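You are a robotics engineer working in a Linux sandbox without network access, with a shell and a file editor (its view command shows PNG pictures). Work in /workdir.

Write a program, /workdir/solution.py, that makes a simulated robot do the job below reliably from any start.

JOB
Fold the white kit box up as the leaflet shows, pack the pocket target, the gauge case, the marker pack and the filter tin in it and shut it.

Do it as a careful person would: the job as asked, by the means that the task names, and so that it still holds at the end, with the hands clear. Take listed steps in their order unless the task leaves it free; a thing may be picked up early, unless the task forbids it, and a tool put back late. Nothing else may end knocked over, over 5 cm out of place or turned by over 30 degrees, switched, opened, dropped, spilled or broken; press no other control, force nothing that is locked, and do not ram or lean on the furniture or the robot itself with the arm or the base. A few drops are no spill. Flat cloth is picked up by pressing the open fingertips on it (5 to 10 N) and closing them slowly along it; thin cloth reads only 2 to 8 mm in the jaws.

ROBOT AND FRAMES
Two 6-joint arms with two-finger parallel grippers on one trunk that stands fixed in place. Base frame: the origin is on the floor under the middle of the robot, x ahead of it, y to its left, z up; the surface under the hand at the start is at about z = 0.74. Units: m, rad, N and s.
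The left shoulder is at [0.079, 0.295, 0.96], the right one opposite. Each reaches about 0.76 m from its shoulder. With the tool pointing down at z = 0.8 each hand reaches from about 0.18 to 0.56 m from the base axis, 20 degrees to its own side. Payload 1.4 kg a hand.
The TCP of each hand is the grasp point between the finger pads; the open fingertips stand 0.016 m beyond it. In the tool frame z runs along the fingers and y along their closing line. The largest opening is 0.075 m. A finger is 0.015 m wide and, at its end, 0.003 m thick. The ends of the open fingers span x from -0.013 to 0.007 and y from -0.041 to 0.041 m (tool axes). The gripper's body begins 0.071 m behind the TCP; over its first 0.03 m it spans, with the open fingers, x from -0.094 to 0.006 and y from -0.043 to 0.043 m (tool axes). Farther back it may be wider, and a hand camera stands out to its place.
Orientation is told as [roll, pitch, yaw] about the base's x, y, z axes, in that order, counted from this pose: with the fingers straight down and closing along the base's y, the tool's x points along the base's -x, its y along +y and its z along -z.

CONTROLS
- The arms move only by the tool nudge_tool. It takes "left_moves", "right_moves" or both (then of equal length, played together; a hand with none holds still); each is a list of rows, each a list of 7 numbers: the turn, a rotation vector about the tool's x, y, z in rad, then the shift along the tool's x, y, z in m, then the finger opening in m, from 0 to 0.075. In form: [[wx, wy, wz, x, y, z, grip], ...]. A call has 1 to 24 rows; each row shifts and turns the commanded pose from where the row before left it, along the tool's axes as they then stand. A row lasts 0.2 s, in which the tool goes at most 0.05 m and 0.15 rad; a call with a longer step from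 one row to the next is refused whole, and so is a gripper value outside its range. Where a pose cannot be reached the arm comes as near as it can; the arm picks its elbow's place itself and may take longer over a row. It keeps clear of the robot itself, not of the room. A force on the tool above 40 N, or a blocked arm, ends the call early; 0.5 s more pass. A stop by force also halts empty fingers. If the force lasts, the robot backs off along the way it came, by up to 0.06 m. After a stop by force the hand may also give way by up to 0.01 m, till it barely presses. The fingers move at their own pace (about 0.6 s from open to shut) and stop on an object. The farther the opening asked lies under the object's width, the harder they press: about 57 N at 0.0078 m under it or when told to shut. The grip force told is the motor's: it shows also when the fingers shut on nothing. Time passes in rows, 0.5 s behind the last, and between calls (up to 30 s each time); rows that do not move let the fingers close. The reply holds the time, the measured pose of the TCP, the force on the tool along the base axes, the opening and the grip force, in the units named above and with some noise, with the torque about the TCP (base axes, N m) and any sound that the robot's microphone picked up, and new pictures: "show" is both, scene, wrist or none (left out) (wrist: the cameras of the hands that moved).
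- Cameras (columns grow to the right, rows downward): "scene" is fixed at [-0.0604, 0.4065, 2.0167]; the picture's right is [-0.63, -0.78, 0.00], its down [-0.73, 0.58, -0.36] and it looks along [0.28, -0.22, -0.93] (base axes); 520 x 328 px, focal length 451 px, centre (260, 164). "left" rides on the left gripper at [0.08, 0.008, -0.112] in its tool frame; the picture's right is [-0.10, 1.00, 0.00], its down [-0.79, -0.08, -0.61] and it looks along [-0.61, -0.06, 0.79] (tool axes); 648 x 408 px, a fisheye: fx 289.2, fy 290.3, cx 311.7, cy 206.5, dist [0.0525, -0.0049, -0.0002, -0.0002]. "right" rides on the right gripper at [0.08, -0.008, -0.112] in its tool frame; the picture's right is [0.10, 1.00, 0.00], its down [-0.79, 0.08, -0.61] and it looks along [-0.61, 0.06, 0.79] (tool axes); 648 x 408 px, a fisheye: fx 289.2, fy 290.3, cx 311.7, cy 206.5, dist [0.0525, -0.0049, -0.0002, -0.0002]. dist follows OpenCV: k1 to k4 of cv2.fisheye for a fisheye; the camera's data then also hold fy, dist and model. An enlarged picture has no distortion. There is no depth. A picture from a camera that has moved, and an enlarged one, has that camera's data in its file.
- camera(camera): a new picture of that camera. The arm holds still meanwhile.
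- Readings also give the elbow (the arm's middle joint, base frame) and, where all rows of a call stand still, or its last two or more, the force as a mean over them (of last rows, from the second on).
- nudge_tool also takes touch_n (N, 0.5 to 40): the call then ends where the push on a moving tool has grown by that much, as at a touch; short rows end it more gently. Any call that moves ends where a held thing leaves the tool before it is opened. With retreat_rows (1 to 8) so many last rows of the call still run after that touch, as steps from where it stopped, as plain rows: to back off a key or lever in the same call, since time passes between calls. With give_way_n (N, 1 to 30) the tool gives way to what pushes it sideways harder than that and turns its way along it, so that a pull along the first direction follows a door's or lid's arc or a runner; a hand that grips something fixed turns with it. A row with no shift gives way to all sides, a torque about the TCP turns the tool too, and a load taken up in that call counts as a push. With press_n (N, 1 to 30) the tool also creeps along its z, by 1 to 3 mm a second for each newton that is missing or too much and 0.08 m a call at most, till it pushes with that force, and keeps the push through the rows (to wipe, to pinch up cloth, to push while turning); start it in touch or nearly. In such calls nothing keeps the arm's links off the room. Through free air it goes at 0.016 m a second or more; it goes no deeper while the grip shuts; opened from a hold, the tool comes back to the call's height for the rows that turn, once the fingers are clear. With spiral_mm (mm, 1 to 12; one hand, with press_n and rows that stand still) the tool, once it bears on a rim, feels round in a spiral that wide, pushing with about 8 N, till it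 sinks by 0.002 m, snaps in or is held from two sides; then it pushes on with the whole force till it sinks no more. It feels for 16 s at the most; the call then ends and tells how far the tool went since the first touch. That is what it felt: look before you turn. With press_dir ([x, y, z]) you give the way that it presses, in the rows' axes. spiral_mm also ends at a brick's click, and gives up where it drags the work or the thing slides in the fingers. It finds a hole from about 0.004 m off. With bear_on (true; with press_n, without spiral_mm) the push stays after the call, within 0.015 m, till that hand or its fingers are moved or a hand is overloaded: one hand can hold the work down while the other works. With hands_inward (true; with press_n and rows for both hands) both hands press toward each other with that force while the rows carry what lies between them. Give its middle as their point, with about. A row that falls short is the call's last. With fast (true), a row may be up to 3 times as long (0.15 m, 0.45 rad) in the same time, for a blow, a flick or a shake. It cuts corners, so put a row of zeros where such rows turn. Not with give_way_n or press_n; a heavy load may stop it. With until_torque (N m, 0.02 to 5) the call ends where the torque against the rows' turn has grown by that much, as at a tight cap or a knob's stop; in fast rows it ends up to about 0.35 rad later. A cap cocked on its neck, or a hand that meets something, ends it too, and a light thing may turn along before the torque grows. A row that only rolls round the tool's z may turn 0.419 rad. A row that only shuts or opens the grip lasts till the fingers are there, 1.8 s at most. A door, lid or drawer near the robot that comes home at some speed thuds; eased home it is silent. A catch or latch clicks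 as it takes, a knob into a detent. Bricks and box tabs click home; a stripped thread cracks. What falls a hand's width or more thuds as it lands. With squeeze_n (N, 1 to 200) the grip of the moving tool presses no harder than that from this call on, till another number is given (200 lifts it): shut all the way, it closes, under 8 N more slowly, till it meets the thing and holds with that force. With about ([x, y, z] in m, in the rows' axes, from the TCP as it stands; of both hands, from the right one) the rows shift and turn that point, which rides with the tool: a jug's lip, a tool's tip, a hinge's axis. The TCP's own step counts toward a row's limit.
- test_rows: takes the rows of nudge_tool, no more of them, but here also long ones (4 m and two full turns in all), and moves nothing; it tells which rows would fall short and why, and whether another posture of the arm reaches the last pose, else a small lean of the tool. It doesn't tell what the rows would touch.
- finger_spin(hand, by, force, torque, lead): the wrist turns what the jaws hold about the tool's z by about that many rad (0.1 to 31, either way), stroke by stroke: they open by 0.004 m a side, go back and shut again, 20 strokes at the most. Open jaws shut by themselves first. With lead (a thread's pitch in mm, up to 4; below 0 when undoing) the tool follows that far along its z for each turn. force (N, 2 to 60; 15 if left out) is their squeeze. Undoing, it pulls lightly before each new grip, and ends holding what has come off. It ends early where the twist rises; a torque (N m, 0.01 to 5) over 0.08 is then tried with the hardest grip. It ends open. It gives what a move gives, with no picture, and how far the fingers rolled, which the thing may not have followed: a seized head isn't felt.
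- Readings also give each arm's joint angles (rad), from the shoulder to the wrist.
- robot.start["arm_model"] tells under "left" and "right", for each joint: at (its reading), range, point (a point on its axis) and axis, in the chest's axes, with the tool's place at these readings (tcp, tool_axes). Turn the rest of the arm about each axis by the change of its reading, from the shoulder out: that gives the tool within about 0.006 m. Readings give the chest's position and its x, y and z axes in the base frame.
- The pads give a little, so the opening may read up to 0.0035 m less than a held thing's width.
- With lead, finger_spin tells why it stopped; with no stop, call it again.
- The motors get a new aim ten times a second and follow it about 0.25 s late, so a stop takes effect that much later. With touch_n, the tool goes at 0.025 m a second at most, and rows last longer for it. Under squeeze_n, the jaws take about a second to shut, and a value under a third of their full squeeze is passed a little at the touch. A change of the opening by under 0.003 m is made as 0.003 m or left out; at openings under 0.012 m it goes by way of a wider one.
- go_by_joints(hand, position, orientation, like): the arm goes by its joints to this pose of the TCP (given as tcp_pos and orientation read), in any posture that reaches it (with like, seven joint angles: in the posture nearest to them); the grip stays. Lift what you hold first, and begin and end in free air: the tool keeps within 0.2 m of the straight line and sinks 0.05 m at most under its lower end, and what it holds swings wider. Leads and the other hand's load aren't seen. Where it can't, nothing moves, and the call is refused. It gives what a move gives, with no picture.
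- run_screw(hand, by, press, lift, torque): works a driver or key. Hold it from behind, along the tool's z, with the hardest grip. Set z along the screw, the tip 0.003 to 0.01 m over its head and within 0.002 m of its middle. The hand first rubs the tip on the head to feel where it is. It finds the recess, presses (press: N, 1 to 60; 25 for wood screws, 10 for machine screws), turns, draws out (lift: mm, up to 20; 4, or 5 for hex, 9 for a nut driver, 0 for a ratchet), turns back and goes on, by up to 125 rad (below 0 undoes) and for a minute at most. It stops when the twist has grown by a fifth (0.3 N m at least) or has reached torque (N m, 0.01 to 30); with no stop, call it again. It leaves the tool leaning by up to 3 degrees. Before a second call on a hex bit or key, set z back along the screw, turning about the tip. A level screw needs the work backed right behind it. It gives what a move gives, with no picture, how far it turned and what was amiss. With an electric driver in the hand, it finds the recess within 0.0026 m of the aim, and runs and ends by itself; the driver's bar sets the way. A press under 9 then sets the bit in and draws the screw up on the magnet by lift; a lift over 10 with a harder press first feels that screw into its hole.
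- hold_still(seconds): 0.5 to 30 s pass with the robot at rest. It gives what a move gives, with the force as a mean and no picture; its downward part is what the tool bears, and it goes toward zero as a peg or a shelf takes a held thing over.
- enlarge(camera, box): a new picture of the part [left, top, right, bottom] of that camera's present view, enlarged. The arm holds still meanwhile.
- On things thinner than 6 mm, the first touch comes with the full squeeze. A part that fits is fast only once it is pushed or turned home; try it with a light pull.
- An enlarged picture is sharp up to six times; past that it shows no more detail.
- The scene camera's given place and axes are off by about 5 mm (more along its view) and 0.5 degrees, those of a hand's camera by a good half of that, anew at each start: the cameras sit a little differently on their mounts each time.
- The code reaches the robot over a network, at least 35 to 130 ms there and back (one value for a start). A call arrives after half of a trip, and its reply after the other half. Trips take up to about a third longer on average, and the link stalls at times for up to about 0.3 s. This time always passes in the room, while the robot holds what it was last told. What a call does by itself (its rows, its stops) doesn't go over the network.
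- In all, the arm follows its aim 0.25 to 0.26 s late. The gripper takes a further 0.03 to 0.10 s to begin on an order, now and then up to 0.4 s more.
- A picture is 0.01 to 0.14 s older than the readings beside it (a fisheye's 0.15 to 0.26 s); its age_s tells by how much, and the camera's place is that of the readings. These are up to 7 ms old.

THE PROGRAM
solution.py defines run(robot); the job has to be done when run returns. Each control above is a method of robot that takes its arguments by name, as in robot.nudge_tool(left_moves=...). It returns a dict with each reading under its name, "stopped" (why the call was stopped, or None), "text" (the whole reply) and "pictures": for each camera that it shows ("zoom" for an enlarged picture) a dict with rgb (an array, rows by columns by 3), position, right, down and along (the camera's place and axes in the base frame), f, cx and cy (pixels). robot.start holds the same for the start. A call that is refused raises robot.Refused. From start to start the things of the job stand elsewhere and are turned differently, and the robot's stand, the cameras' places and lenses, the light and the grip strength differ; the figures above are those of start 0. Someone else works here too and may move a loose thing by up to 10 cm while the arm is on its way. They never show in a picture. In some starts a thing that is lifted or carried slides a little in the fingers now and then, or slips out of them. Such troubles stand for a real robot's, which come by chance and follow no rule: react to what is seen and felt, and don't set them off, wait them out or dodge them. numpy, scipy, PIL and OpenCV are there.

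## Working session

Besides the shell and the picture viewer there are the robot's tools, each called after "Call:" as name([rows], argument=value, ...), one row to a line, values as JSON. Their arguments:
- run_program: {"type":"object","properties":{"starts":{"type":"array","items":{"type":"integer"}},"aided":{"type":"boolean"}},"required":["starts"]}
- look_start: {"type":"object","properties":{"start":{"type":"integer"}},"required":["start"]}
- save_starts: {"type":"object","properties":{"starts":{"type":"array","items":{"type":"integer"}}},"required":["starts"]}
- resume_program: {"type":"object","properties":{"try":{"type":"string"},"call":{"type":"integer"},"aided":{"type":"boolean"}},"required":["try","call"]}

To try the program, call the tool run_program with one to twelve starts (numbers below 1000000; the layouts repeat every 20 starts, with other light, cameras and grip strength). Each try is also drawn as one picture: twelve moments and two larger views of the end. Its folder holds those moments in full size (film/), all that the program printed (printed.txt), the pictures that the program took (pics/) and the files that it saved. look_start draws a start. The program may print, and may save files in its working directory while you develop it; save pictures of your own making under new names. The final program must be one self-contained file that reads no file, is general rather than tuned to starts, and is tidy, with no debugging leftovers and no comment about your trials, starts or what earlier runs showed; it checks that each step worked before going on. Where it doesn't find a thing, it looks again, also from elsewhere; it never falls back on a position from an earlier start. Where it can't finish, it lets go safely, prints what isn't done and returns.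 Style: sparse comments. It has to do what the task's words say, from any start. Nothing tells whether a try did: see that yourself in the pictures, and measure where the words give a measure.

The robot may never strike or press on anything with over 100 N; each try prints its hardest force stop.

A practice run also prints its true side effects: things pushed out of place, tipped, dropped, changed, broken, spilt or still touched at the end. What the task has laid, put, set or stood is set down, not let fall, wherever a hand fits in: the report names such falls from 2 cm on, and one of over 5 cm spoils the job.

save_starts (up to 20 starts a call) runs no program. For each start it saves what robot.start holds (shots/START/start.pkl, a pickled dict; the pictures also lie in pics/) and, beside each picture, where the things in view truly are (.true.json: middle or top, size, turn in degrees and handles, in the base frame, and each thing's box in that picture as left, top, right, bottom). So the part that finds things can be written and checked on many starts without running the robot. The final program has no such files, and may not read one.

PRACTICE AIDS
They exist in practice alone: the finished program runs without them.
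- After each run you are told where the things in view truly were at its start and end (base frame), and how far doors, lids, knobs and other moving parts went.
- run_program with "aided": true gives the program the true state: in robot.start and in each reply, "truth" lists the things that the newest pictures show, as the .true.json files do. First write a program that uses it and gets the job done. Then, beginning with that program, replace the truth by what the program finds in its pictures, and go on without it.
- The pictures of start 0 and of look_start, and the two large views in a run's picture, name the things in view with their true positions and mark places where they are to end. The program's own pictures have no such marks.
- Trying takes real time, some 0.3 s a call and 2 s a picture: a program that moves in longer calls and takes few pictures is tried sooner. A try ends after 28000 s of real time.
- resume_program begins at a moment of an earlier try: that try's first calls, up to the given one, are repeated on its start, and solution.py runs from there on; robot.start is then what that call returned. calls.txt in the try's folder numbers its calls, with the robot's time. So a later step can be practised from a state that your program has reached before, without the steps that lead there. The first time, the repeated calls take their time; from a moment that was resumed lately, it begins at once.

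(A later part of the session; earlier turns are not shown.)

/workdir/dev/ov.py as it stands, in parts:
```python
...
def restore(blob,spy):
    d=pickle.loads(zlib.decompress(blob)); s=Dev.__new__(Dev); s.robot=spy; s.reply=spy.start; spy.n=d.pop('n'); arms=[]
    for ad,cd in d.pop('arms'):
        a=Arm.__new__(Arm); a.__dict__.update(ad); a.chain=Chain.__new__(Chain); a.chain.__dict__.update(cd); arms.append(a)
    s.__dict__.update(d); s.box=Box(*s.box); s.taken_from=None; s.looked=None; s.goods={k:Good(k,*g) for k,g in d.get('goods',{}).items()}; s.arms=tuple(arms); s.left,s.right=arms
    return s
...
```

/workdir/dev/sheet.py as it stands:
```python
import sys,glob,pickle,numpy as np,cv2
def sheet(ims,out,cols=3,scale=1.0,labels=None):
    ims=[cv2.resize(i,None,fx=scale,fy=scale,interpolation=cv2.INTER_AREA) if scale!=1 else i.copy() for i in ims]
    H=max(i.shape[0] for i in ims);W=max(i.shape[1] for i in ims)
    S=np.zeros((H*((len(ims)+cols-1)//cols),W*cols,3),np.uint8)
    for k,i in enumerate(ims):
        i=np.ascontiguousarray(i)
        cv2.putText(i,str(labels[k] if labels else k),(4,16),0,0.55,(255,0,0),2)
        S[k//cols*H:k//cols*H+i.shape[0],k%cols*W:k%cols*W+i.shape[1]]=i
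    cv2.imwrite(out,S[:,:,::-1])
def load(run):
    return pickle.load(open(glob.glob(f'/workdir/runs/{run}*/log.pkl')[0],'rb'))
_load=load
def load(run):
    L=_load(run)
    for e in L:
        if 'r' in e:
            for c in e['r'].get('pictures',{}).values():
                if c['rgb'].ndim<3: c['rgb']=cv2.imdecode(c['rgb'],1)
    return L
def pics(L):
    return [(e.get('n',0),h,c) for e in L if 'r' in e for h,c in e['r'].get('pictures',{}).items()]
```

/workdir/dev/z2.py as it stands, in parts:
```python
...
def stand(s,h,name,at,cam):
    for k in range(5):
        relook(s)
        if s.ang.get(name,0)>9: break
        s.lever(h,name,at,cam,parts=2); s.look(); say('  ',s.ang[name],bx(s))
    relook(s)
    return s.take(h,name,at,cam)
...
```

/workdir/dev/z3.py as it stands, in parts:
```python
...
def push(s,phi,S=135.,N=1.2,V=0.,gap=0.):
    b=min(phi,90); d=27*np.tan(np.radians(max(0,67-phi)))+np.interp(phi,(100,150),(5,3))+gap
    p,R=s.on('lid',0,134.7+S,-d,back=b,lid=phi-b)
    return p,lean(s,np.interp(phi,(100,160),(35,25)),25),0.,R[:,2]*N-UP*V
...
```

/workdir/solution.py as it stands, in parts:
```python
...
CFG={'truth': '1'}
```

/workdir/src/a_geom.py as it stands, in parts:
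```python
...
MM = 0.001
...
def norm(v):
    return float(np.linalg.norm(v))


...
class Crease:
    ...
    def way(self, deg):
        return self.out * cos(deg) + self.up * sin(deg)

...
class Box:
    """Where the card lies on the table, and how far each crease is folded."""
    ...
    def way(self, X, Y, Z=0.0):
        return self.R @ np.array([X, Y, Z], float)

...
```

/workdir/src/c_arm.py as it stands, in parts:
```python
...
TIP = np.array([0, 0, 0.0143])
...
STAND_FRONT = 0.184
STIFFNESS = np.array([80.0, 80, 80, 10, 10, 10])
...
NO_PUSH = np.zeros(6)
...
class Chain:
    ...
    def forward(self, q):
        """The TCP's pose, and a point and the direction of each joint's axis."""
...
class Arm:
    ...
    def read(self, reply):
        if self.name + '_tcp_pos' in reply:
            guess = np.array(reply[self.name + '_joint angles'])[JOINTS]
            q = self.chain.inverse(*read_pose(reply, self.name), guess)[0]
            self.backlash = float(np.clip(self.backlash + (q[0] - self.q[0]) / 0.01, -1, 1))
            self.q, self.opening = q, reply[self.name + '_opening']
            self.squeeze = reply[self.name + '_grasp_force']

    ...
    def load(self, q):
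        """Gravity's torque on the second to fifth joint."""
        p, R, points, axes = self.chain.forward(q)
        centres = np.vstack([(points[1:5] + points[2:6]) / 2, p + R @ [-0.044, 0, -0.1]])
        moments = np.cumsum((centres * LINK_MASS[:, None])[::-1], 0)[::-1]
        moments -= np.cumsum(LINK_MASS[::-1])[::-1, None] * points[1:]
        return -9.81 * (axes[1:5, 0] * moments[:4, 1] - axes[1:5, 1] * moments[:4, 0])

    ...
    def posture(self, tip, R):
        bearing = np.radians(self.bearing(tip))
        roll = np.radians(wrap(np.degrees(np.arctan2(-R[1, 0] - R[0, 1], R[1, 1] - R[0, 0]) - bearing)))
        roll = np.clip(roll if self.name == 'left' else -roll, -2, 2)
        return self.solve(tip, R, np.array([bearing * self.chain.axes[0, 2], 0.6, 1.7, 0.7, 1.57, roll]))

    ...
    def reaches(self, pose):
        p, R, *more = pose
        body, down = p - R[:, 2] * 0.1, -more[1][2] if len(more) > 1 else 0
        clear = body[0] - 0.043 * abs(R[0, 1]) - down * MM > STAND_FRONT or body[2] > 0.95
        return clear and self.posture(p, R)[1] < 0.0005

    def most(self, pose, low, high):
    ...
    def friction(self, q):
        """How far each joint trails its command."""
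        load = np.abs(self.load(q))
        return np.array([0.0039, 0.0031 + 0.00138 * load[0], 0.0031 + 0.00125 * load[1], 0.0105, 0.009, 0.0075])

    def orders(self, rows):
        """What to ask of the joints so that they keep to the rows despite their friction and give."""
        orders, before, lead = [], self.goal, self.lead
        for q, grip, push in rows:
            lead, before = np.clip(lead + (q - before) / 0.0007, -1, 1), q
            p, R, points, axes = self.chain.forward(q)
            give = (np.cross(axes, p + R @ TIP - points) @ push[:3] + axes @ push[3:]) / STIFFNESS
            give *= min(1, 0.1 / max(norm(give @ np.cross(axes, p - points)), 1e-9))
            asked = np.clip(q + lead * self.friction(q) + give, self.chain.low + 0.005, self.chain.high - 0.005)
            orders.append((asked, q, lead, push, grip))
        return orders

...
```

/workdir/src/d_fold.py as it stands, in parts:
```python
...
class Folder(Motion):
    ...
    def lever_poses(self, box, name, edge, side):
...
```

```bash
cd /workdir/runs; for n in 070 071 072 073 074 075 076; do echo "## $n"; cut -c1-200 ${n}_start13/say.txt | tail -14; done; cat ../dev/y[5-9].py | cut -c1-220 | head -80
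```

```text
## 070
V 5 0.0107 6.2 False [ 0.1 -0.5  4.4] box [0.36, 0.32, 0.741] 178.0 0 tip [57 -82 18] aim [58 -83 17] F [3 -1 -6] rot [0 -0 0] inner=122.4  
V 10 0.0107 5.8 False [3.7 0.1 9.1] box [0.36, 0.32, 0.741] 178.0 0 tip [58 -83 17] aim [58 -83 17] F [5 -0 -9] rot [-0 -1 0] top=54.5  
V 15 0.0104 5.3 False [ 0.6  0.3 14.4] box [0.36, 0.32, 0.741] 178.0 0 tip [59 -83 17] aim [58 -83 17] F [7 -0 -12] rot [-0 -1 0] inner=121.3 top=55.4  
V 20 0.0104 4.7 False [ 1.2 -0.2 18.5] box [0.36, 0.32, 0.742] 178.0 0 tip [61 -83 16] aim [58 -83 17] F [8 -0 -14] rot [-0 -1 0] top=56.2  
V 25 0.0104 4.1 False [ 2.3 -0.7 24.1] box [0.36, 0.32, 0.742] 178.0 0 tip [62 -83 15] aim [58 -83 17] F [10 -0 -17] rot [-1 -1 0] inner=110.4 top=68.5  
V 29 0.0130 0.2 True [ 1.2 -0.6 26.8] box [0.36, 0.32, 0.741] 178.0 0 tip [63 -84 12] aim [58 -83 17] F [12 -0 -19] rot [-1 -2 -0] inner=98.7 top=81.8  
V 29 0.0096 8.0 False [ 0.8 -0.9 26.2] box [0.36, 0.32, 0.742] 178.0 1 tip [64 -84 12] aim [58 -83 17] F [12 -0 -19] rot [-1 -2 -0] front=89.6  
saved press at call 183
off tip [58 -81 80] aim [58 -83 80] F [0 -0 -1] rot [0 -0 -0] top=81.0 inner=98.0  
## 071
resync right [-0.1 -0.4 -0.1] [-0.2  0.1 -0.5]
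off tip [2 -81 78] aim [0 -83 80] F [-0 -0 2] rot [0 -0 0] top=78.8 inner=100.2 sideL=90.4  
carried box [0.384, 0.327, 0.742] 179.0 0
=1); stf(s,h,f'at {least}')
    ~~~~~~^^^^^^^^^^^^^^^^^^^^^^^^^^^^^^^^^^
  File "solution.py", line 354, in line
    return s.play({h:s.plan(h,pts,step,turn,grip,push,rest)},**opt)
           ~~~~~~^^^^^^^^^^^^^^^^^^^^^^^^^^^^^^^^^^^^^^^^^^^^^^^^^^
  File "solution.py", line 339, in play
    else: raise Fault(why)
          ^^^^^^^^^^^^^^^^
<run_path>.Fault: left hand out of reach, approached as far as the arm can: row 3 (row 3: the arm would meet the robot's body; short by 0.019 m and 0.0 rad)

## 072
at 0 tip [-117 111 30] aim [-118 111 33] F [0 -0 1] rot [-0 -0 -0]   
in 0.0021 box [0.382, 0.326, 0.742] 180.0 0 tip [-90 122 33] aim [-88 122 34] F [0 -0 0] rot [-0 0 0] bearL=5.0  
turned box [0.382, 0.326, 0.742] 180.0 0 tip [-74 51 33] aim [-72 49 34] F [0 -0 1] rot [1 1 -0] bearL=150.1  
off box [0.382, 0.326, 0.742] 180.0 0 tip [-51 88 83] aim [-53 88 84] F [-0 0 0] rot [-0 -0 -0] bearL=78.7  
saved ears at call 215
~~~~~~~^^^^^^^^^^^^^^^^^^^^^^^^^^^^^
  File "solution.py", line 431, in lever
    s.swing(h,*pose(first,0,0,dz=.07)[:2],grip=pose(first,.006,0)[2])
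    ~~~~~~~^^^^^^^^^^^^^^^^^^^^^^^^^^^^^^^^^^^^^^^^^^^^^^^^^^^^^^^^^^
  File "solution.py", line 360, in swing
    if e>0.002: raise Fault(f'the {h} hand cannot reach {np.round(p,3)} ({e:.3f})')
                ^^^^^^^^^^^^^^^^^^^^^^^^^^^^^^^^^^^^^^^^^^^^^^^^^^^^^^^^^^^^^^^^^^^
<run_path>.Fault: the left hand cannot reach [0.279 0.12  0.811] (0.021)

## 073
lever flap 10.3 48.0 open 50.2 48.4 36.9 46.2 13.1 [-0.4 -4.8 16.6] flap=34.4
lever flap 10.3 48.0 open 50.2 48.4 36.4 45.1 10.4 [-0.4 -6.2 16. ] flap=40.7
   27.7 box [0.376, 0.345, 0.741] 179.0 0
saved lev at call 281
irst,top,.02,0,.008,.06); s.swing(h,*w[:2],grip=w[2])
                                      ~~~~~~~^^^^^^^^^^^^^^^^^^^^
  File "solution.py", line 364, in swing
    s.play({h:rows+rows[-1:]*rest},**opt)
    ~~~~~~^^^^^^^^^^^^^^^^^^^^^^^^^^^^^^^
  File "solution.py", line 339, in play
    else: raise Fault(why)
          ^^^^^^^^^^^^^^^^
<run_path>.Fault: left hand out of reach, approached as far as the arm can: row 11 (row 11: the arm would meet the robot's body; short by 0.005 m and 0.052 rad)

## 074
flat 1.00 0.0211 10.4 box [0.366, 0.055, 0.742] -1.0 0 tip [39 230 4] aim [57 230 15] F [-1 -0 -8] rot [-0 4 0] wingR=168.5  
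held tip [39 230 4] aim [57 230 15] F [-1 -0 -9] rot [-0 4 0]   
off tip [85 228 69] aim [84 230 70] F [0 0 0] rot [-1 0 -0] wingR=97.4  
   97.4 box [0.367, 0.055, 0.742] -1.0 0
at 71.0 tip [-112 230 10] aim [-112 230 11] F [-1 -0 2] rot [-0 -0 -0]   
in 0.0135 12.7 tip [-116 230 6] aim [-112 230 7] F [2 1 -8] rot [0 1 -0] wingL=15.3  
up 0.0065 tip [-102 230 29] aim [-87 230 27] F [1 1 -7] rot [0 3 -1] wingL=58.9  
turned 0.0271 122.0 box [0.37, 0.054, 0.742] -2.0 0 tip [-49 229 29] aim [-73 230 24] F [-0 1 -15] rot [-0 -5 -2] wingL=118.4  
flat 0.50 0.0125 0.0 box [0.37, 0.054, 0.742] -2.0 0 tip [-32 227 6] aim [-62 230 17] F [0 -1 -5] rot [-1 -7 -1] wingL=170.4  
flat 1.00 0.0213 0.1 box [0.37, 0.054, 0.742] -2.0 0 tip [-34 228 8] aim [-58 230 15] F [-1 -1 -3] rot [-1 -5 -1] wingL=167.2  
held tip [-34 228 8] aim [-58 230 15] F [-1 -1 -3] rot [-1 -5 -1]   
off tip [-86 230 67] aim [-85 230 68] F [0 -0 1] rot [-0 0 0] wingL=93.5  
   93.5 box [0.368, 0.055, 0.741] -1.0 0
saved wings at call 306
## 075
up 0.0021 tip [4 299 26] aim [-0 298 26] F [-0 1 -3] rot [1 -1 1] flap=89.8  
turned 0.0241 128.0 tip [3 282 20] aim [-0 283 20] F [-0 1 -3] rot [0 -1 0] flap=127.8  
saved flap at call 315
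lift 25.0 box [0.368, 0.055, 0.741] -1.0 0 tip [3 271 111] aim [-0 272 114] F [-0 -0 4] rot [-1 -1 0] flap=76.9 sideL=89.7 back=13.3 lid=13.9  
lift 50.0 box [0.368, 0.055, 0.741] -1.0 0 tip [3 206 178] aim [-0 210 184] F [-0 -0 3] rot [-1 -0 0] flap=60.9 sideL=88.6 bearL=78.8 back=20.4 bearR=78.6 sideR=88.6 lid=37.2  
^^^^^^^^^^^^^^^^^^^^^^^^^^^^^^^^
  File "solution.py", line 354, in line
    return s.play({h:s.plan(h,pts,step,turn,grip,push,rest)},**opt)
                     ~~~~~~^^^^^^^^^^^^^^^^^^^^^^^^^^^^^^^^
  File "solution.py", line 350, in plan
    if e>0.002: raise Fault(f'the {h} hand cannot reach {np.round(pts[-1][0],3)} ({e:.3f})')
                ^^^^^^^^^^^^^^^^^^^^^^^^^^^^^^^^^^^^^^^^^^^^^^^^^^^^^^^^^^^^^^^^^^^^^^^^^^^^
<run_path>.Fault: the left hand cannot reach [0.371 0.178 0.963] (0.088)

## 076
at 0 tip [-52 93 31] aim [-53 92 33] F [-0 -0 -1] rot [0 0 0]   
in 0.0021 box [0.368, 0.055, 0.741] -1.0 0 tip [-51 88 31] aim [-53 88 34] F [-0 0 1] rot [-0 -0 0] bearL=83.2  
^^^^^^^^^^^^^^^^^^^^^^^^^^^^^^^^^^^^^^^^^^^^^^^^^^^^^^^^^^^^^^^^^^^^^^^^^^
  File "solution.py", line 354, in line
    return s.play({h:s.plan(h,pts,step,turn,grip,push,rest)},**opt)
           ~~~~~~^^^^^^^^^^^^^^^^^^^^^^^^^^^^^^^^^^^^^^^^^^^^^^^^^^
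  File "solution.py", line 339, in play
    else: raise Fault(why)
          ^^^^^^^^^^^^^^^^
<run_path>.Fault: left hand out of reach, approached as far as the arm can: row 8 (row 8: the arm would meet the other arm; short by 0.003 m and 0.07 rad)

def main(s):
    h='left'; name='sideR'; cam=s.D(0,-1); a=s.arms[h]
    s.look(); c=s.crease(name,(91.5+14,-10))
    P=lambda deg,g,F=ZERO,more=0:(c.o+c.way(deg)*(c.r+more),tool(-c.way(deg),cam),g,F)
    s.swing(h,*P(70,0,more=.05)[:2],grip=.075); s.line(h,[P(70,.075)])
    s.line(h,[P(70,0,-UP*2)],grip=0,rest=4)
    s.line(h,[P(t,0,np.r_[-UP*2,c.ax*.3]) for t in (80,90,105)],step=.006,turn=.08); stf(s,h,'bent')
    for k in range(5): s.call('hold_still',seconds=30)
    s.line(h,[P(u,0) for u in (95,80,70)],turn=.08)
    s.line(h,[P(70,.075)],grip=.075,rest=2); s.line(h,[P(70,.075,more=.06)],step=.03); stf(s,h,'off')
    s.call('hold_still',seconds=30); stf(s,h,'later')
    for k in range(2):
        s.look(); c=s.crease(name,(139,-10)); A=c.o-c.out*.036+UP*HALF; phi=27
        def pose(A,phi,d,F=np.zeros(3),dz=0.):
            mid=A+c.way(phi)*d/2
            return mid+UP*dz,tool(-c.way(phi+90),cam),d,np.r_[F,np.cross(A-mid,F)]
        p,R=pose(A,phi,.075)[:2]
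        s.swing(h,p-R[:,2]*.06,R,grip=.075); s.line(h,[pose(A,phi,.075,dz=.004)],rest=1); s.line(h,[pose(A,phi,.075,-UP*2)]*2+[pose(A,phi,.075,-UP*12)]); stf(s,h,'down')
        for d in (.06,.045,.032,.022):
            s.line(h,[pose(A,phi,d,-UP*14)],step=.003,rest=1); stf(s,h,f'{d} {a.opening:.3f}')
        O=A+c.way(phi)*.022
        def outer(O,phi,d,F):
            mid=O-c.way(phi)*d/2
            return mid,tool(-c.way(phi+90),cam),d,np.r_[F,np.cross(O-mid,F)]
        s.line(h,[outer(O,10,.022,-UP*14)],turn=.08); stf(s,h,'up')
        s.line(h,[outer(O,0,.0,-UP*14)],turn=.08,step=.003); stf(s,h,'shut')
        O=c.o-c.out*.025+UP*.004
        s.line(h,[outer(O,0,.0,-UP*20)],step=.004,rest=2); stf(s,h,'flat')
        if k: s.call('hold_still',seconds=30)
        s.line(h,[outer(O,0,0,-UP*8),(c.o+c.way(140)*.035,R@R.T@tool(-UP,cam)),(c.o+c.way(120)*.065,tool(-UP,cam))],step=.008); stf(s,h,'off'); say(bx(s))
        s.line(h,[(c.o+UP*.09,tool(-UP,cam))]); stf(s,h,'off')
def main(s):
    s.swing('right',np.r_[.3,-.3,.95],R0); s.swing('left',np.r_[.3,.5,.95],R0); s.call('camera',camera='scene')
    for name,at,cam in (('sideL',(-139,-10),(0,-1)),('sideR',(139,-10),(0,-1)),('inner',(0,-187.1),(1,0)),('wingR',(126.4,190),(0,1))):
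        for k in range(2):
            now=s.ang.get(name,0)
            if now>14: break
            try: s.lever('left',name,at,s.D(*cam),last=32 if name[-1]=='R' else 40,parts=3 if k else 1,**(dict(inset=.015,slide=.009,last2=0) if 0 else {}))
            except Fault as e: say(s.robot.n,str(e)[-120:]); s.rise('left')
            s.look(); say('   ',s.ang.get(name),ang(s),bx(s))
    s.save('lev')
def main(s):
    s.look(); h='left'; g=('sideR',(139,-20))
    r=s.take(h,*g,s.D(0,1)); s.slide(h,(.357,.55,np.pi)); s.look(); say(bx(s))
    s.overfold(h,*g,s.D(0,1),r,150); s.slide(h,(.385,.32,np.pi)); s.let_go(h); s.look(); say(bx(s))
    s.hold('right',0,316)
    for name in ('fearL','fearR','bearR','bearL'):
        s.ear('left',name); s.look()
    s.save('ears')
    s.swing('left',np.r_[.25,.55,.95],R0); s.peek()
def main(s):
    h='left'; s.swing(h,np.r_[.25,.62,.95],R0); s.call('camera',camera='scene'); s.look()
    for k in range(3):
        if s.ang['roll']>16: break
        s.lever(h,'roll',(15,-187.1),s.D(1,0),last=48); s.look(); say(s.ang['roll'],ang(s),bx(s))
    s.save('roll')
    s.raise_front(h); s.look(); say(s.ang); s.save('front')
    s.swing(h,np.r_[.25,.62,.95],R0); s.peek()
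def main(s):
    h='left'; s.call('camera',camera='scene'); s.look()
    s.grab(h,91.5,45,s.D(0,1)); P=np.pi
    c=lambda x,y,yaw,z=.015:(x-.118*-np.sin(yaw),y-.118*np.cos(yaw),yaw,z)
    s.carry(h,[(*s.box,.015),c(.37,.38,P)]+[c(.37-.04*np.sin(t),.38,t) for t in np.linspace(P,0,9)[1:]]+[(.38,.07,0,.015),(.38,.07,0,0)])
    s.let_go(h); s.call('camera',camera='scene'); s.look(); say(bx(s)); s.save('turned')
    G=(('wingR',(126.4,230),s.D(0,1)),('wingL',(-126.4,230),s.D(0,1)),('flap',(0,335.8),s.D(-1,0)))
    for name,at,cam in G:
        s.call('camera',camera='scene'); s.look()
        for k in range(3):
            if s.ang.get(name,0)>16: break
            s.lever(h,name,at,cam,parts=2); s.look(); say('  ',s.ang[name],bx(s))
    s.save('lev')
    for g in G[:2]:
        s.call('camera',camera='scene'); s.look()
        r=s.take(h,*g); s.flatten(h,*g,r,heavy=10,parts=2); s.look(); say('  ',s.ang[g[0]],bx(s))
    s.save('wings')
    s.swing(h,np.r_[.25,.62,.95],R0); s.peek(.3,(0,100,0))
```

```bash
cd /workdir/runs; awk '($1+0>=25 && $1+0<=152)' 098_start6/say.txt | grep -vE "view.swing|swing   $|crush|carry|let_go" | cut -c1-150 | head -70; cat ../dev/new.py; cat ../dev/dry2.py | head -60
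```

```text
  29 lever.swing L[105 35 71] e[-1 0 -0] F[-0 0 -0] w[-0 -0 -0] o74.7/0   
  30 side.lever L[109 36 4] e[1 1 -2] F[0 1 2] w[0 -0 -0] o74.7/0   
  31 side.lever L[112 40 -3] e[3 5 -4] F[-3 1 -22] w[1 -1 -1] o74.7/0   
  32 side.lever L[106 40 -1] e[1 5 -2] F[-3 -0 -24] w[1 -0 -0] o63.9/15   
  33 side.lever L[103 39 13] e[4 4 -5] F[-3 -0 -24] w[1 -1 0] o49.0/8 sideR=39  
  34 side.lever L[113 37 20] e[5 -1 4] F[0 -0 -5] w[-1 -2 0] o59.0/0 sideR=18  
  35 side.lever L[107 39 85] e[-1 0 -1] F[0 0 -0] w[-0 -0 -0] o59.4/0   
  40 take.swing L[109 36 51] e[-1 1 -1] F[0 -0 -1] w[-0 -0 0] o70.9/0   
  41 side.take L[111 37 3] e[1 2 -0] F[-0 -0 0] w[0 -0 -0] o70.9/0   
  42 side.take L[111 36 6] e[-3 1 2] F[0 -1 -4] w[0 1 -1] o37.3/2 BOX[526 224 141] sideR=22  
  43 side.take L[98 36 33] e[7 1 -2] F[1 1 1] w[1 -1 0] o6.7/18 sideR=71  
  50 take.swing L[120 36 65] e[-1 1 0] F[-0 -0 -1] w[0 -0 -0] o41.8/0   
  51 side.take L[117 37 17] e[-1 2 -1] F[0 -0 -1] w[0 0 0] o41.8/0   
  53 side.take L[114 37 24] e[-5 2 7] F[-0 -1 -6] w[0 1 -0] o12.1/6   
  54 side.take L[96 37 34] e[5 2 -1] F[1 0 -2] w[0 -1 -0] o3.2/14 BOX[534 217 141] sideR=86  
  58 side.flatten L[63 38 27] e[-12 3 -1] F[-3 -1 -9] w[0 3 -1] o2.9/12 sideR=121  
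  59 side.flatten L[53 39 17] e[-9 4 -3] F[-3 -0 -12] w[1 2 -0] o14.4/3 sideR=138 bearR=-5 fearR=-5  
  60 side.flatten L[63 40 7] e[6 5 -10] F[-3 0 -14] w[2 -1 1] o21.6/4 sideR=135 bearR=-2 fearR=-2  
  61 flatten.wait   
  62 side.flatten L[87 38 31] e[-2 3 -3] F[0 -0 4] w[1 1 0] o32.0/0 BOX[424 320 180] sideR=78  
  63 side.flatten L[91 36 71] e[2 1 -2] F[-0 -0 2] w[1 -0 0] o32.0/0   
  81 place.swing L[92 45 87] e[1 0 -1] F[-0 -0 -0] w[0 -0 0] o40.0/0   
  82 sides.place L[91 46 29] e[0 1 1] F[0 -0 -0] w[0 0 0] o40.0/0   
  83 place.set_grip L[91 46 27] e[-0 1 -1] F[0 -0 0] w[0 0 0] o2.0/58 BOX[421 320 180]  
  93 lever.swing L[-101 -8 69] e[5 2 -2] F[-0 -0 1] w[0 -1 -0] o74.7/0   
  94 side.lever L[-107 -8 4] e[1 2 -2] F[-0 -0 0] w[0 -0 -0] o74.7/0   
  95 side.lever L[-101 -7 -4] e[7 3 -5] F[3 -0 -22] w[1 -1 1] o74.5/0   
  96 side.lever L[-101 -6 -3] e[4 4 -4] F[3 -0 -22] w[1 -1 1] o67.0/16   
  97 side.lever L[-91 -7 14] e[7 3 -5] F[1 -1 -13] w[1 -1 0] o47.5/0 sideL=9  
  98 side.lever L[-99 -7 19] e[-3 -0 2] F[-0 -0 -3] w[-0 1 0] o57.8/0   
  99 side.lever L[-94 -6 86] e[2 0 -1] F[0 0 1] w[0 -0 0] o57.8/0   
  104 lever.swing L[-101 -9 69] e[4 1 -2] F[-0 0 1] w[0 -1 -0] o74.9/0   
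  105 side.lever L[-107 -9 4] e[1 1 -2] F[0 0 1] w[0 -0 -0] o74.9/0   
  106 side.lever L[-102 -7 -4] e[6 3 -5] F[3 0 -22] w[1 -1 1] o74.5/0   
  107 side.lever L[-101 -7 -3] e[4 3 -4] F[3 0 -22] w[1 -0 1] o68.2/17   
  108 side.lever L[-95 -6 12] e[4 4 -4] F[1 -1 -14] w[1 -1 0] o50.0/0 BOX[388 319 -180] sideL=20  
  109 side.lever L[-103 -6 16] e[-3 0 2] F[-0 -0 -3] w[-0 1 0] o60.3/0 sideL=17  
  110 side.lever L[-98 -5 83] e[2 1 -2] F[0 0 1] w[-0 -0 -0] o60.5/0   
  115 take.swing L[-125 -8 53] e[2 2 -3] F[-0 -0 1] w[0 -0 -0] o50.0/0   
  116 side.take L[-117 -8 7] e[2 2 -1] F[-0 -0 1] w[0 -0 -0] o50.0/0   
  117 side.take L[-121 -7 9] e[0 3 2] F[-0 -0 -4] w[0 -0 0] o22.7/8 BOX[386 319 -180] sideL=26  
  118 side.take L[-91 -7 35] e[0 3 0] F[-1 -1 -5] w[0 0 1] o2.0/58 sideL=89  
  119 side.flatten L[-67 -9 29] e[6 1 -1] F[2 -1 -10] w[1 -1 0] o2.0/58 BOX[384 320 180] sideL=122  
  120 side.flatten L[-57 -8 16] e[4 2 -5] F[3 -0 -12] w[1 -1 1] o13.1/3 sideL=138 fearL=-5 bearL=-5  
  121 side.flatten L[-59 -6 9] e[-3 4 -9] F[5 1 -15] w[1 0 -0] o20.2/3 fearL=-7 bearL=-7  
  122 flatten.wait   
  123 side.flatten L[-87 -8 32] e[2 2 -3] F[-0 -0 0] w[1 -1 -0] o31.3/0 BOX[363 318 -178] sideL=79 fearL=-1 bearL=-1  
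  124 side.flatten L[-90 -8 74] e[-2 2 -1] F[0 -0 1] w[1 0 -0] o31.1/0   
  142 place.swing L[-90 46 87] e[0 1 -1] F[0 -0 0] w[0 -0 -0] o39.8/0   
  143 sides.place L[-88 45 27] e[1 0 -1] F[0 0 -0] w[0 -0 0] o39.8/0   
  144 place.set_grip L[-89 45 27] e[1 0 -1] F[0 0 -0] w[0 -0 0] o2.0/58 BOX[358 318 -178] sideL=90  
from sheet import *
import json,time
for f in ('a_geom','b_see','c_arm'): exec(compile(open(f'/workdir/src/{f}.py').read(),f,'exec'))
np.set_printoptions(suppress=True,linewidth=200,precision=2)
def draw(view,box,scale=1.5,img=None):
    im=cv2.resize((view.rgb-2).clip(0,255).astype('u1') if img is None else img,None,fx=scale,fy=scale,interpolation=cv2.INTER_CUBIC)
    P,o,uv,ac,g=view.edges(box); off,clear,seen=view.steps(uv,ac,3)
    for p,c,s,f in zip(uv,clear,seen,off):
        cv2.circle(im,tuple(np.round(((p+.5)*scale-.5)*16).astype(int)),16,(0,0,255) if not s else (0,200,0) if c and abs(f)<1.2 else (255,0,0),-1,cv2.LINE_AA,4)
    return im
# dry run: perfect arms, scripted card; finds reach faults
import sys,glob,pickle,json,traceback
for f in sorted(glob.glob('/workdir/src/*.py')): exec(compile(open(f).read(),f,'exec'))
np.set_printoptions(suppress=True,precision=3)
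TRAY=[(.345,-.122),(.395,-.122),(.495,-.172),(.445,-.224),(.445,-.222),(.445,-.172),(.495,-.222),(.395,-.122),(.395,-.172),(.395,-.222),(.445,-.322),(.445,-.272),(.345,-.272),(.395,-.272),(.395,-.272),(.445,-.272),(.395,-.272),(.395,-.322),(.345,-.222),(.345,-.322)]
class R0:
    Refused=KeyError
class Dry(Job):
    n=0; pics=0; w=0
    def call(s,control,**k):
        s.n+=1; s.pics+='show' in k; s.reply=dict(stopped=None,text='',time_s=s.n,pictures={}); return s.reply
    def play(s,plans,**k):
        Job.play(s,plans,**k)
        for a in plans:
            a.q=a.goal; a.opening=max(a.grip,.002 if a is s.left else s.w)
            for q,g,F in plans[a]:
                p,R=a.true_pose(a.state(q),a.errors); p=p+R@TIP
                for m in (0,):
                    body=p-R[:,2]*.1
                    if body[2]<.95 and body[0]-.043*abs(R[0,1])+min(0,F[2])*MM*.7<STAND_FRONT-.003: s.note('BODY',a.name,np.round(p,3)); break
    def note(s,*a):
        w='.'.join(f.name for f in traceback.extract_stack()[3:-2] if f.name not in('repeat','line','play','<module>','go'))
        if (a[0],w) not in s.seen: s.seen.add((a[0],w)); print('   ',*a,w)
    def recover(s,f):
        print('    FAULT',f,[x.name for x in traceback.extract_tb(f.__traceback__)][1:4],np.round(s.box.pose,3)); s.faults+=1
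        if s.faults>1: raise Unfinished('faults')
        Job.recover(s,f)
    def view(s,arm,tip=None,R=None,grip=OPEN):
        if tip is not None: s.swing(arm,tip,R,grip=grip,rest=1,show='wrist')
    def views(s,*a,**k):
        v=Job.views(s,*a,**k)
        if len(v)<2: s.note('VIEWS',len(v))
        return v
    def estimate(s,*a,**k): return s.box
    def find(s,arm,places,seen): s.view(arm,np.r_[places[0],.96],arm.upright(np.r_[places[0],.96])); return [0]
    def learn(s,view,shots,spans): shots.append(0); return True
    def map_table(s,v):
        x,y=GROUND[...,0],GROUND[...,1]; t=s.tray
        free=~((abs(x-t[0])<.115)&(abs(y-t[1])<.085))&~((x>t[0]+.145+.25*(y-t[1]-.12))&(y>t[1]+.1)&(y<t[1]+.55))
        s.table_edge=t[0]-.19; s.room=distance_transform_edt(free)*CELL
    def spy(s,v,name): return s.goods.get(name)
    def plan_pick(s,g): r=Job.plan_pick(s,g); s.w=r[2]; return r
    def set(s,**k): s.box=s.box.bent(**k)
    def jog(s,d=.006,a=1.5): s.box=s.box.moved(s.box.pose+s.rng.normal(size=3)*[d,d,a])
    def lever(s,n,*a): Job.lever(s,n,*a); s.set(**{'inner' if n=='roll' else n:14}); s.jog(.003)
    def flatten(s,n,e,*a):
        Job.flatten(s,n,e,*a); s.set(**{n:78 if 'side' in n else 97}); s.box=s.box.moved(s.box.pose-s.box.crease(n,e).out*.03*('side' in n)); s.jog()
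    def crush(s,n,*a): Job.crush(s,n,*a); s.set(**{n:92,'fear'+n[-1]:-38,'bear'+n[-1]:-38})
    def carry(s,*a): Job.carry(s,*a); s.jog(.003,1)
    def swing_ear(s,n,*a): Job.swing_ear(s,n,*a); s.set(**{n:88})
    def raise_front(s,*a): Job.raise_front(s,*a); s.set(front=48,top=20,inner=35)
    def seat_tabs(s,*a): Job.seat_tabs(s,*a); s.set(front=90,top=82,inner=98)
    def overfold(s,n,*a): Job.overfold(s,n,*a); s.set(**{n:66})
    def lift_lid(s): Job.lift_lid(s); s.set(back=38,lid=10)
    def tuck_flap(s): Job.tuck_flap(s); s.set(back=88,lid=94,flap=85)
def go(n,upto):
    r=R0(); r.start=pickle.load(open(f'/workdir/shots/{n}/start.pkl','rb')); s=Dry(r); s.rng=np.random.default_rng(n); s.seen=set(); s.faults=0
    T={}
    for f in glob.glob(f'/workdir/shots/{n}/**/*.true.json',recursive=True):
        t=json.load(open(f)); T.update({x['name']:x for x in (t if isinstance(t,list) else t['things'])})
```

```bash
cd /workdir/runs; awk '($1+0>=25 && $1+0<=110)' 098_start0/say.txt | grep -E "lever|take|!!" | grep -vE "view.swing|swing   $" | cut -c1-230 | head -40
```

```text
  29 lever.swing L[-106 -6 71] e[-0 4 -1] F[0 -1 -1] w[0 0 -0] o74.4/0   
  30 side.lever L[-106 -8 6] e[2 2 1] F[-0 -0 0] w[0 -0 -0] o74.4/0   
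  31 side.lever L[-97 -6 -6] e[11 4 -8] F[3 0 -23] w[1 -2 0] o73.9/0   
  32 side.lever L[-99 -6 -3] e[7 4 -4] F[4 -0 -24] w[1 -1 0] o69.2/16   
  33 side.lever L[-88 -8 13] e[10 2 -6] F[0 -1 -14] w[1 -2 0] o51.2/0 sideL=10  
  34 side.lever L[-97 -6 19] e[-5 1 3] F[0 -0 -2] w[0 1 -0] o61.1/0   
  35 side.lever L[-90 -8 84] e[2 0 -2] F[0 0 1] w[0 -0 -0] o61.2/0   
  40 take.swing L[-133 -10 52] e[3 -0 -3] F[-1 1 3] w[0 -1 -0] o42.0/0   
  41 side.take L[-122 -9 9] e[3 1 -0] F[-0 0 1] w[0 -0 0] o42.0/0   
  42 side.take L[-126 -8 5] e[-0 2 -1] F[-0 -0 -1] w[0 0 0] o15.2/0 BOX[340 300 175] sideL=8  
  43 side.take L[-97 -7 30] e[-5 3 -5] F[0 -0 -0] w[1 1 -0] o0.0/40 BOX[338 300 175]  
  57 lever.swing L[-103 -9 69] e[2 1 -2] F[-0 -0 -0] w[0 -0 0] o75.0/0   
  58 side.lever L[-108 -9 3] e[0 1 -2] F[0 -0 -0] w[0 -0 -0] o75.0/0   
  59 side.lever L[-100 -9 -5] e[8 1 -7] F[4 -0 -24] w[1 -2 0] o74.6/0   
  60 side.lever L[-98 -8 -3] e[7 2 -4] F[4 -0 -24] w[1 -1 0] o67.0/16   
  61 side.lever L[-89 -8 8] e[10 2 -8] F[1 -1 -14] w[1 -2 0] o39.2/0 BOX[331 299 176] sideL=14  
  62 side.lever L[-98 -9 13] e[-4 -1 2] F[1 0 -2] w[-0 1 0] o49.4/0   
  63 side.lever L[-93 -8 79] e[1 -1 -2] F[-0 0 1] w[0 -0 0] o49.6/0   
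  68 take.swing L[-133 -7 54] e[4 3 -2] F[-0 -0 2] w[0 -1 -0] o42.6/0   
  69 side.take L[-122 -7 8] e[1 3 -2] F[-0 -0 1] w[0 -0 -0] o42.6/0   
  70 side.take L[-122 -7 9] e[2 3 1] F[-0 -1 -5] w[0 -1 -0] o16.8/8 BOX[328 299 176] sideL=22  
  71 side.take L[-97 -8 32] e[-5 2 -3] F[-0 -0 -1] w[0 1 0] o7.8/18 BOX[315 303 176] sideL=60  
  72 take.let_go L[-93 -9 34] e[-1 1 -1] F[0 0 2] w[0 1 0] o50.0/0 BOX[306 302 177] sideL=27  
  73 take.let_go L[-92 -9 85] e[-1 1 0] F[-0 -0 -1] w[0 -0 0] o50.0/0   
  78 take.swing L[-133 -9 61] e[3 1 -1] F[-1 0 1] w[-0 -1 -0] o38.0/0   
  79 side.take L[-120 -8 17] e[1 2 0] F[0 -0 -0] w[-0 -0 -0] o38.0/0   
  80 side.take L[-120 -8 15] e[1 2 2] F[-0 -0 -4] w[-0 -0 0] o11.6/12 BOX[302 302 177] sideL=30  
  81 side.take L[-103 -9 34] e[-11 1 -1] F[0 0 -1] w[0 2 0] o6.5/15 sideL=69  
  82 take.let_go L[-95 -10 35] e[-4 -0 -0] F[1 0 1] w[0 1 0] o50.0/0 BOX[290 301 178] sideL=32  
  83 take.let_go L[-90 -10 84] e[2 -0 -1] F[0 0 1] w[-0 -0 0] o50.0/0   
  88 take.swing L[-136 -8 62] e[0 2 -3] F[1 -1 -2] w[-0 -1 -0] o35.0/0   
  89 side.take L[-122 -8 19] e[-2 2 -1] F[1 -1 -4] w[-0 -0 -0] o35.0/0   
  91 side.take L[-116 -6 23] e[4 4 6] F[-0 -1 -6] w[0 -1 0] o8.3/6 sideL=43  
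  92 side.take L[-90 -9 37] e[2 1 2] F[-2 -1 -7] w[0 -1 0] o2.0/57 sideL=89  
```

```bash
cd /workdir/dev; sed -n 39,90p job.py; grep -hE "^(at|in|up) " ../runs/0{5,6,7}*/say.txt | cut -c1-150 | grep -E "side|wing|inner|flap" | tail -30
```

```text
    def lever(s,h,name,at,cam,last=48.,inset=.011,squeeze=15.,press=20.,assist=4.,parts=1):
        """Stand one fingertip inside a crease, push the other against the flap's edge and tip the hand over."""
        c=s.crease(name,at); a=s.arms[h]; first=max(0.,s.ang.get(name,0.)); inset=min(inset,.069-c.r)
        edge=lambda t:c.o+c.r*c.way(t)-HALF*c.way(t+90)
        A=c.o-c.out*inset+UP*HALF; e=(edge(first)-A)@c.way(90-np.degrees(2*HALF/(c.r+inset)))
        def pose(t,more,V,P=0.,dz=0.):
            E=edge(t)-A; L=np.linalg.norm(E)
            phi=np.degrees(np.arctan2(E@UP,E@c.out)-np.arcsin(e/L)); d=np.sqrt(L*L-e*e)
            mid=A+c.way(phi)*(d+max(0,more))/2+UP*dz; F=-UP*V-c.out*P
            M=np.cross(A-mid,F)*min(1,.8+(t-first)/15)+c.ax*.3*min(1,(t-first)/19)
            return mid,tool(-c.way(phi+90),cam),float(np.clip(d+more,0,.075)),np.r_[F,M]
        last=s.most(h,lambda t:pose(t+6,0,0),30,last)
        s.swing(h,*pose(first,0,0,dz=.07)[:2],grip=pose(first,.006,0)[2])
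        s.line(h,[pose(first,.006,0,dz=.004)],rest=1,squeeze_n=squeeze)
        s.line(h,[pose(first,.006,2)]*2+[pose(first,.006,press),pose(first,.006,press,assist)],rest=1)
        p,R,g,F=pose(first,0,press,assist); s.line(h,[(p,R,0.,F)],grip=0,rest=4); o0=a.opening
        for ts in np.array_split(np.linspace(first,last,9)[1:],parts):
            s.line(h,[pose(t,-1,press,assist) for t in ts],turn=.13)
            say('lever',name,first,last,'open',o0/MM,g/MM,a.opening/MM,pose(ts[-1],0,0)[2]/MM,s.last[h+'_grasp_force'],a.force,ang(s))
        p,R,g,F=pose(last,0,press/2)
        s.line(h,[(p,R,a.grip,F),(p,R,.075,-UP*2)],rest=1,squeeze_n=200)
        s.line(h,[(p-R[:,2]*.02+UP*.01,R),(p+UP*.07,tool(-UP,cam))],step=.03)
    def erect(s,h,name,at,cam,depth=.016,tilt=25.):
        """Close the fingers over a half-raised flap, rising with its edge till it stands between them."""
        c=s.crease(name,at); a=s.arms[h]; first=min(80,s.ang[name])
        edge=lambda deg:c.o+c.r*c.way(deg)-HALF*c.way(deg+90)
        top=90-s.most(h,lambda t:(edge(first)+c.way(85-t)*.05,tool(-c.way(85-t),cam)),0,min(tilt,max(0,55-first)))
        e0=min(depth,((edge(first)-c.o)@UP-.0035*np.cos(np.radians(top)))/np.sin(np.radians(top)))
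        def pose(deg,hand,more=0.,V=3.,off=0.,dz=0.):
            t=np.radians(hand-deg); z=-c.way(hand); y=c.way(hand-90); f=min(1,(deg-first)/30)
            e=e0+f*(depth-e0); d=e*np.tan(t)+.003/np.cos(t); g=float(np.clip(d+more,0,.075))
            return edge(deg)+z*(e-dz)+c.out*off-y*max(g,d)/2,tool(z,cam),g,np.r_[-UP*V,c.ax*.3*min(1,(deg-first)/max(20,first))]
        w=pose(first,top,.02,0,.008,.06); s.swing(h,*w[:2],grip=w[2])
        s.line(h,[pose(first,top,.02,0,.008,.002)],rest=1,squeeze_n=200); stf(s,h,f'at {top}')
        s.line(h,[pose(first,top,.01,2,.003),pose(first,top,-.003,3),pose(first+3,top,-.006,3)],rest=3,loose=True); stf(s,h,f'in {a.opening:.4f} {s.last[h+"_grasp_force"]}')
        s.line(h,[pose(t,top,-.007) for t in np.linspace(first+3,top,9)[1:]]+[pose(t,t,-.004) for t in np.linspace(top,90,4)[1:]],rest=2,loose=True); stf(s,h,f'up {a.opening:.4f}')
        return c,(s.tip(h)[0]-c.o)@UP
    def most(s,h,pose,lo,hi):
        """The largest value up to hi at which pose(value) is in reach."""
        return next((t for t in np.arange(hi,lo,-3.) if s.reach(h,*pose(t)[:2])[1]<.0005),lo)
    def take(s,h,name,at,cam):
        c,r=s.erect(h,name,at,cam,.014); d=(s.tip(h)[0]-c.o)@c.out
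        s.box[:2]+=c.out[:2]*d; s.ang[name]=90.
        return max(r,c.r-.017)
    def slide(s,h,to):
        p,R=s.aim(h); b=np.r_[s.box[:2],TABLE]; b1=np.r_[to[:2],TABLE]; turn=(to[2]-s.box[2]+np.pi)%(2*np.pi)-np.pi
        Q=lambda f:rv(UP*turn*f); M=s.arms[h].push[3:]*.7
        s.line(h,[(b+f*(b1-b)+Q(f)@(p-b),Q(f)@R,0.,np.r_[0,0,0,Q(f)@M]) for f in np.linspace(0,1,9)[1:]],step=.02,turn=.07,rest=1)
        s.box=np.array(to,float)
    def let_go(s,h):
        p,R=s.aim(h); s.line(h,[(p,R,.05)],grip=.05,rest=1); s.line(h,[(p+UP*.05,R)]); stf(s,h,'off')
    def overfold(s,h,name,at,cam,r,last):
in 0.0081 9.1 tip [14 -169 22] aim [15 -169 15] F [0 -0 -5] rot [0 0 0] inner=37.4 top=1.9  
up 0.0021 tip [13 -141 37] aim [15 -139 36] F [0 -1 -4] rot [-1 0 0] inner=81.0 top=8.7  
in 0.0086 8.1 tip [16 -167 21] aim [15 -169 15] F [-0 -1 -4] rot [0 -0 0] inner=36.6 top=2.4  
up 0.0021 tip [15 -139 37] aim [15 -139 36] F [0 -1 -4] rot [-0 -0 1] inner=80.5 top=9.0  
in 0.0075 3.5 tip [-55 -155 29] aim [-55 -160 24] F [0 -1 -6] rot [1 -0 0] inner=68.4 top=2.5  
up 0.0021 tip [-55 -145 31] aim [-55 -139 34] F [-0 0 -0] rot [-1 0 0] inner=85.3 top=5.3  
in 0.0023 box [0.363, 0.32, 0.745] 178.0 2 tip [-95 -116 35] aim [-91 -122 34] F [0 -1 -4] rot [-1 0 -1] flap=1.8 fearL=-1.4 front=2.2 lid=-0.9 sideL=
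in 0.0021 box [0.348, 0.323, 0.743] -179.0 1 tip [118 -112 34] aim [119 -111 34] F [-0 0 -1] rot [-0 -0 0] fearR=-43.8 sideR=91.7  
in 0.0021 box [0.361, 0.32, 0.742] 178.0 0 tip [-93 -122 34] aim [-91 -122 34] F [0 0 0] rot [-1 0 -0] fearL=-0.8 sideL=89.9  
in 0.0021 box [0.361, 0.321, 0.742] 178.0 1 tip [118 -111 36] aim [119 -111 34] F [-0 0 -2] rot [0 -0 0] sideR=92.5  
in 0.0094 0.2 tip [9 -175 22] aim [15 -169 14] F [1 0 -3] rot [-2 2 1] inner=28.2  
up 0.0070 tip [8 -157 37] aim [15 -139 36] F [0 2 -2] rot [-4 1 0] inner=55.7 top=8.8  
at 65.0 tip [16 -175 11] aim [15 -175 12] F [-0 -0 1] rot [-0 0 0] inner=12.7 top=1.8 front=-0.8  
in 0.0101 20.3 tip [14 -174 15] aim [15 -174 8] F [0 1 -7] rot [1 0 1] inner=23.4 top=3.3 front=-0.1  
up 0.0021 tip [13 -142 40] aim [15 -139 35] F [0 -1 -4] rot [-1 1 -0] inner=75.0 top=13.9  
at 83.0 tip [110 230 5] aim [110 230 7] F [0 0 -2] rot [-0 0 0] wingR=11.7 flap=26.0  
in 0.0203 6.0 tip [114 230 8] aim [112 230 5] F [0 0 -6] rot [-0 -0 0] wingR=17.7  
up 0.0065 tip [104 230 30] aim [87 230 27] F [-1 0 -3] rot [-0 -4 0] wingR=60.9  
in 0.0135 12.7 tip [-116 230 6] aim [-112 230 7] F [2 1 -8] rot [0 1 -0] wingL=15.3  
up 0.0065 tip [-102 230 29] aim [-87 230 27] F [1 1 -7] rot [0 3 -1] wingL=58.9  
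in 0.0083 13.3 tip [3 319 16] aim [-0 320 9] F [-1 -1 -10] rot [-2 -0 1] flap=41.8  
up 0.0021 tip [4 299 26] aim [-0 298 26] F [-0 1 -3] rot [1 -1 1] flap=89.8  
in 0.0211 6.4 tip [111 228 8] aim [112 230 4] F [1 0 -5] rot [0 0 0] wingR=17.6  
up 0.0049 tip [97 228 32] aim [87 230 26] F [1 1 -6] rot [-0 -2 1] wingR=68.9  
at 71.0 tip [-110 228 10] aim [-111 230 11] F [1 0 -0] rot [0 1 -0] wingL=18.4  
in 0.0148 26.7 tip [-117 229 8] aim [-112 230 7] F [8 4 -23] rot [0 2 0] wingL=25.7  
up 0.0021 tip [-90 229 29] aim [-87 230 27] F [0 1 -10] rot [0 2 0] wingL=90.8  
at 65.0 tip [1 330 9] aim [-0 328 11] F [0 -1 -3] rot [0 1 0] flap=10.9 wingR=100.9 bearL=81.5  
in 0.0094 29.0 tip [0 330 9] aim [-0 327 7] F [0 -1 -6] rot [0 1 -0] flap=15.7  
up 0.0021 tip [2 297 36] aim [-0 298 26] F [-0 2 -12] rot [-0 0 -0] flap=85.5  
```

```bash
cd /workdir/src; python3 - <<'E'
import re
p='c_arm.py'; s=open(p).read()
s=s.replace('''        p, R, *more = pose
        body, down = p - R[:, 2] * 0.1, -more[1][2] if len(more) > 1 else 0
        clear = body[0] - 0.043 * abs(R[0, 1]) - down * MM > STAND_FRONT or body[2] > 0.95
        return clear and self.posture(p, R)[1] < 0.0005
''','''        """Whether the arm gets there, and its command stays clear of the robot's stand."""
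        q, miss = self.posture(*pose[:2])
        p, R = self.chain.forward(q + self.give(q, np.r_[pose[3], NO_PUSH] if len(pose) > 3 else NO_PUSH))[:2]
        body = p + R @ TIP - R[:, 2] * 0.1
        return miss < 0.0005 and (body[0] - 0.043 * abs(R[0, 1]) > STAND_FRONT or body[2] > 0.95)
''')
s=s.replace('''    def orders(self, rows):''','''    def give(self, q, push):
        """How far the joints yield to a push of the fingertips."""
        p, R, points, axes = self.chain.forward(q)
        give = (np.cross(axes, p + R @ TIP - points) @ push[:3] + axes @ push[3:6]) / STIFFNESS
        return give * min(1, 0.1 / max(norm(give @ np.cross(axes, p - points)), 1e-9))

    def orders(self, rows):''')
s=s.replace('''            p, R, points, axes = self.chain.forward(q)
            give = (np.cross(axes, p + R @ TIP - points) @ push[:3] + axes @ push[3:]) / STIFFNESS
            give *= min(1, 0.1 / max(norm(give @ np.cross(axes, p - points)), 1e-9))
            asked = np.clip(q + lead * self.friction(q) + give, self.chain.low + 0.005, self.chain.high - 0.005)
''','''            asked = np.clip(q + lead * self.friction(q) + self.give(q, push),
                            self.chain.low + 0.005, self.chain.high - 0.005)
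''')
open(p,'w').write(s)
E
cd ../dev; cat > t20.py <<'E'
import sys,glob,pickle,zlib
for f in sorted(glob.glob('/workdir/src/*.py')): exec(compile(open(f).read(),f,'exec'))
exec(open('ov.py').read()); CFG={}
np.set_printoptions(suppress=True,precision=3)
class S: start={}
for run,x,y in (('098_start0',.37,.389),('098_start0',.385,.389),('098_start0',.4,.389),('098_start6',.424,.32),('098_start6',.385,.32)):
    s=restore(open(f'/workdir/runs/{run}/state_survey.pkl','rb').read(),S()); s.box=Box([x,y,180]); a=s.left
    for Y in (-10,):
      for side in (s.box.way(0,-1),s.box.way(0,1)):
        pose,first,last=s.lever_poses(s.box,'sideR',(139,Y),side); out=[]
        for ps in (pose(0,.006),pose(0,.006,26),pose(0,.006,26,6),pose(20,-1,26,6),pose(40,-1,26,6)):
            q,miss=a.posture(*ps[:2]); p,R=a.chain.forward(q+a.give(q,ps[3]))[:2]; body=p+R@TIP-R[:,2]*.1
            out.append(body[0]-.043*abs(R[0,1]))
        print(run,x,side.round(),last,np.array(out))
E
./py t20.py; grep -m2 -B3 "robot's body" ../runs/098_start0/say.txt | cut -c1-260
```

```text
098_start0 0.37 [0. 1. 0.] 48.0 [0.213 0.17  0.209 0.259 0.313]
098_start0 0.37 [-0. -1.  0.] 48.0 [0.212 0.186 0.216 0.262 0.315]
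098_start0 0.385 [0. 1. 0.] 48.0 [0.228 0.184 0.223 0.273 0.327]
098_start0 0.385 [-0. -1.  0.] 48.0 [0.227 0.199 0.23  0.276 0.329]
098_start0 0.4 [0. 1. 0.] 48.0 [0.243 0.198 0.237 0.287 0.341]
098_start0 0.4 [-0. -1.  0.] 48.0 [0.242 0.212 0.243 0.29  0.343]
098_start6 0.424 [0. 1. 0.] 48.0 [0.261 0.219 0.259 0.309 0.363]
098_start6 0.424 [-0. -1.  0.] 48.0 [0.266 0.225 0.263 0.312 0.366]
098_start6 0.385 [0. 1. 0.] 48.0 [0.222 0.183 0.223 0.273 0.328]
098_start6 0.385 [-0. -1.  0.] 48.0 [0.226 0.19  0.228 0.277 0.331]
  131 lever.swing   
  132 lever.swing L[104 -11 73] e[-1 -1 2] F[-0 -0 -1] w[0 0 -0] o74.6/0   
  133 side.lever L[106 -10 6] e[-3 -0 1] F[-0 -0 -2] w[0 0 -0] o74.6/0   
  134 side.lever L[114 -7 0] e[-0 0 0] F[0 0 0] w[-0 -0 -0] o74.5/0   !! left hand out of reach, approached as far as the arm can: row 5 (row 5: the arm would meet the robot's body; short by 0.008 m and 0.017 rad)
FAULT 134 sides left hand out of reach, approached as far as the arm can: row 5 (row 5: the arm would meet the robot's body; short by 0.008 m and 0.017 rad) ['side', 'lever', 'line', 'play']
```

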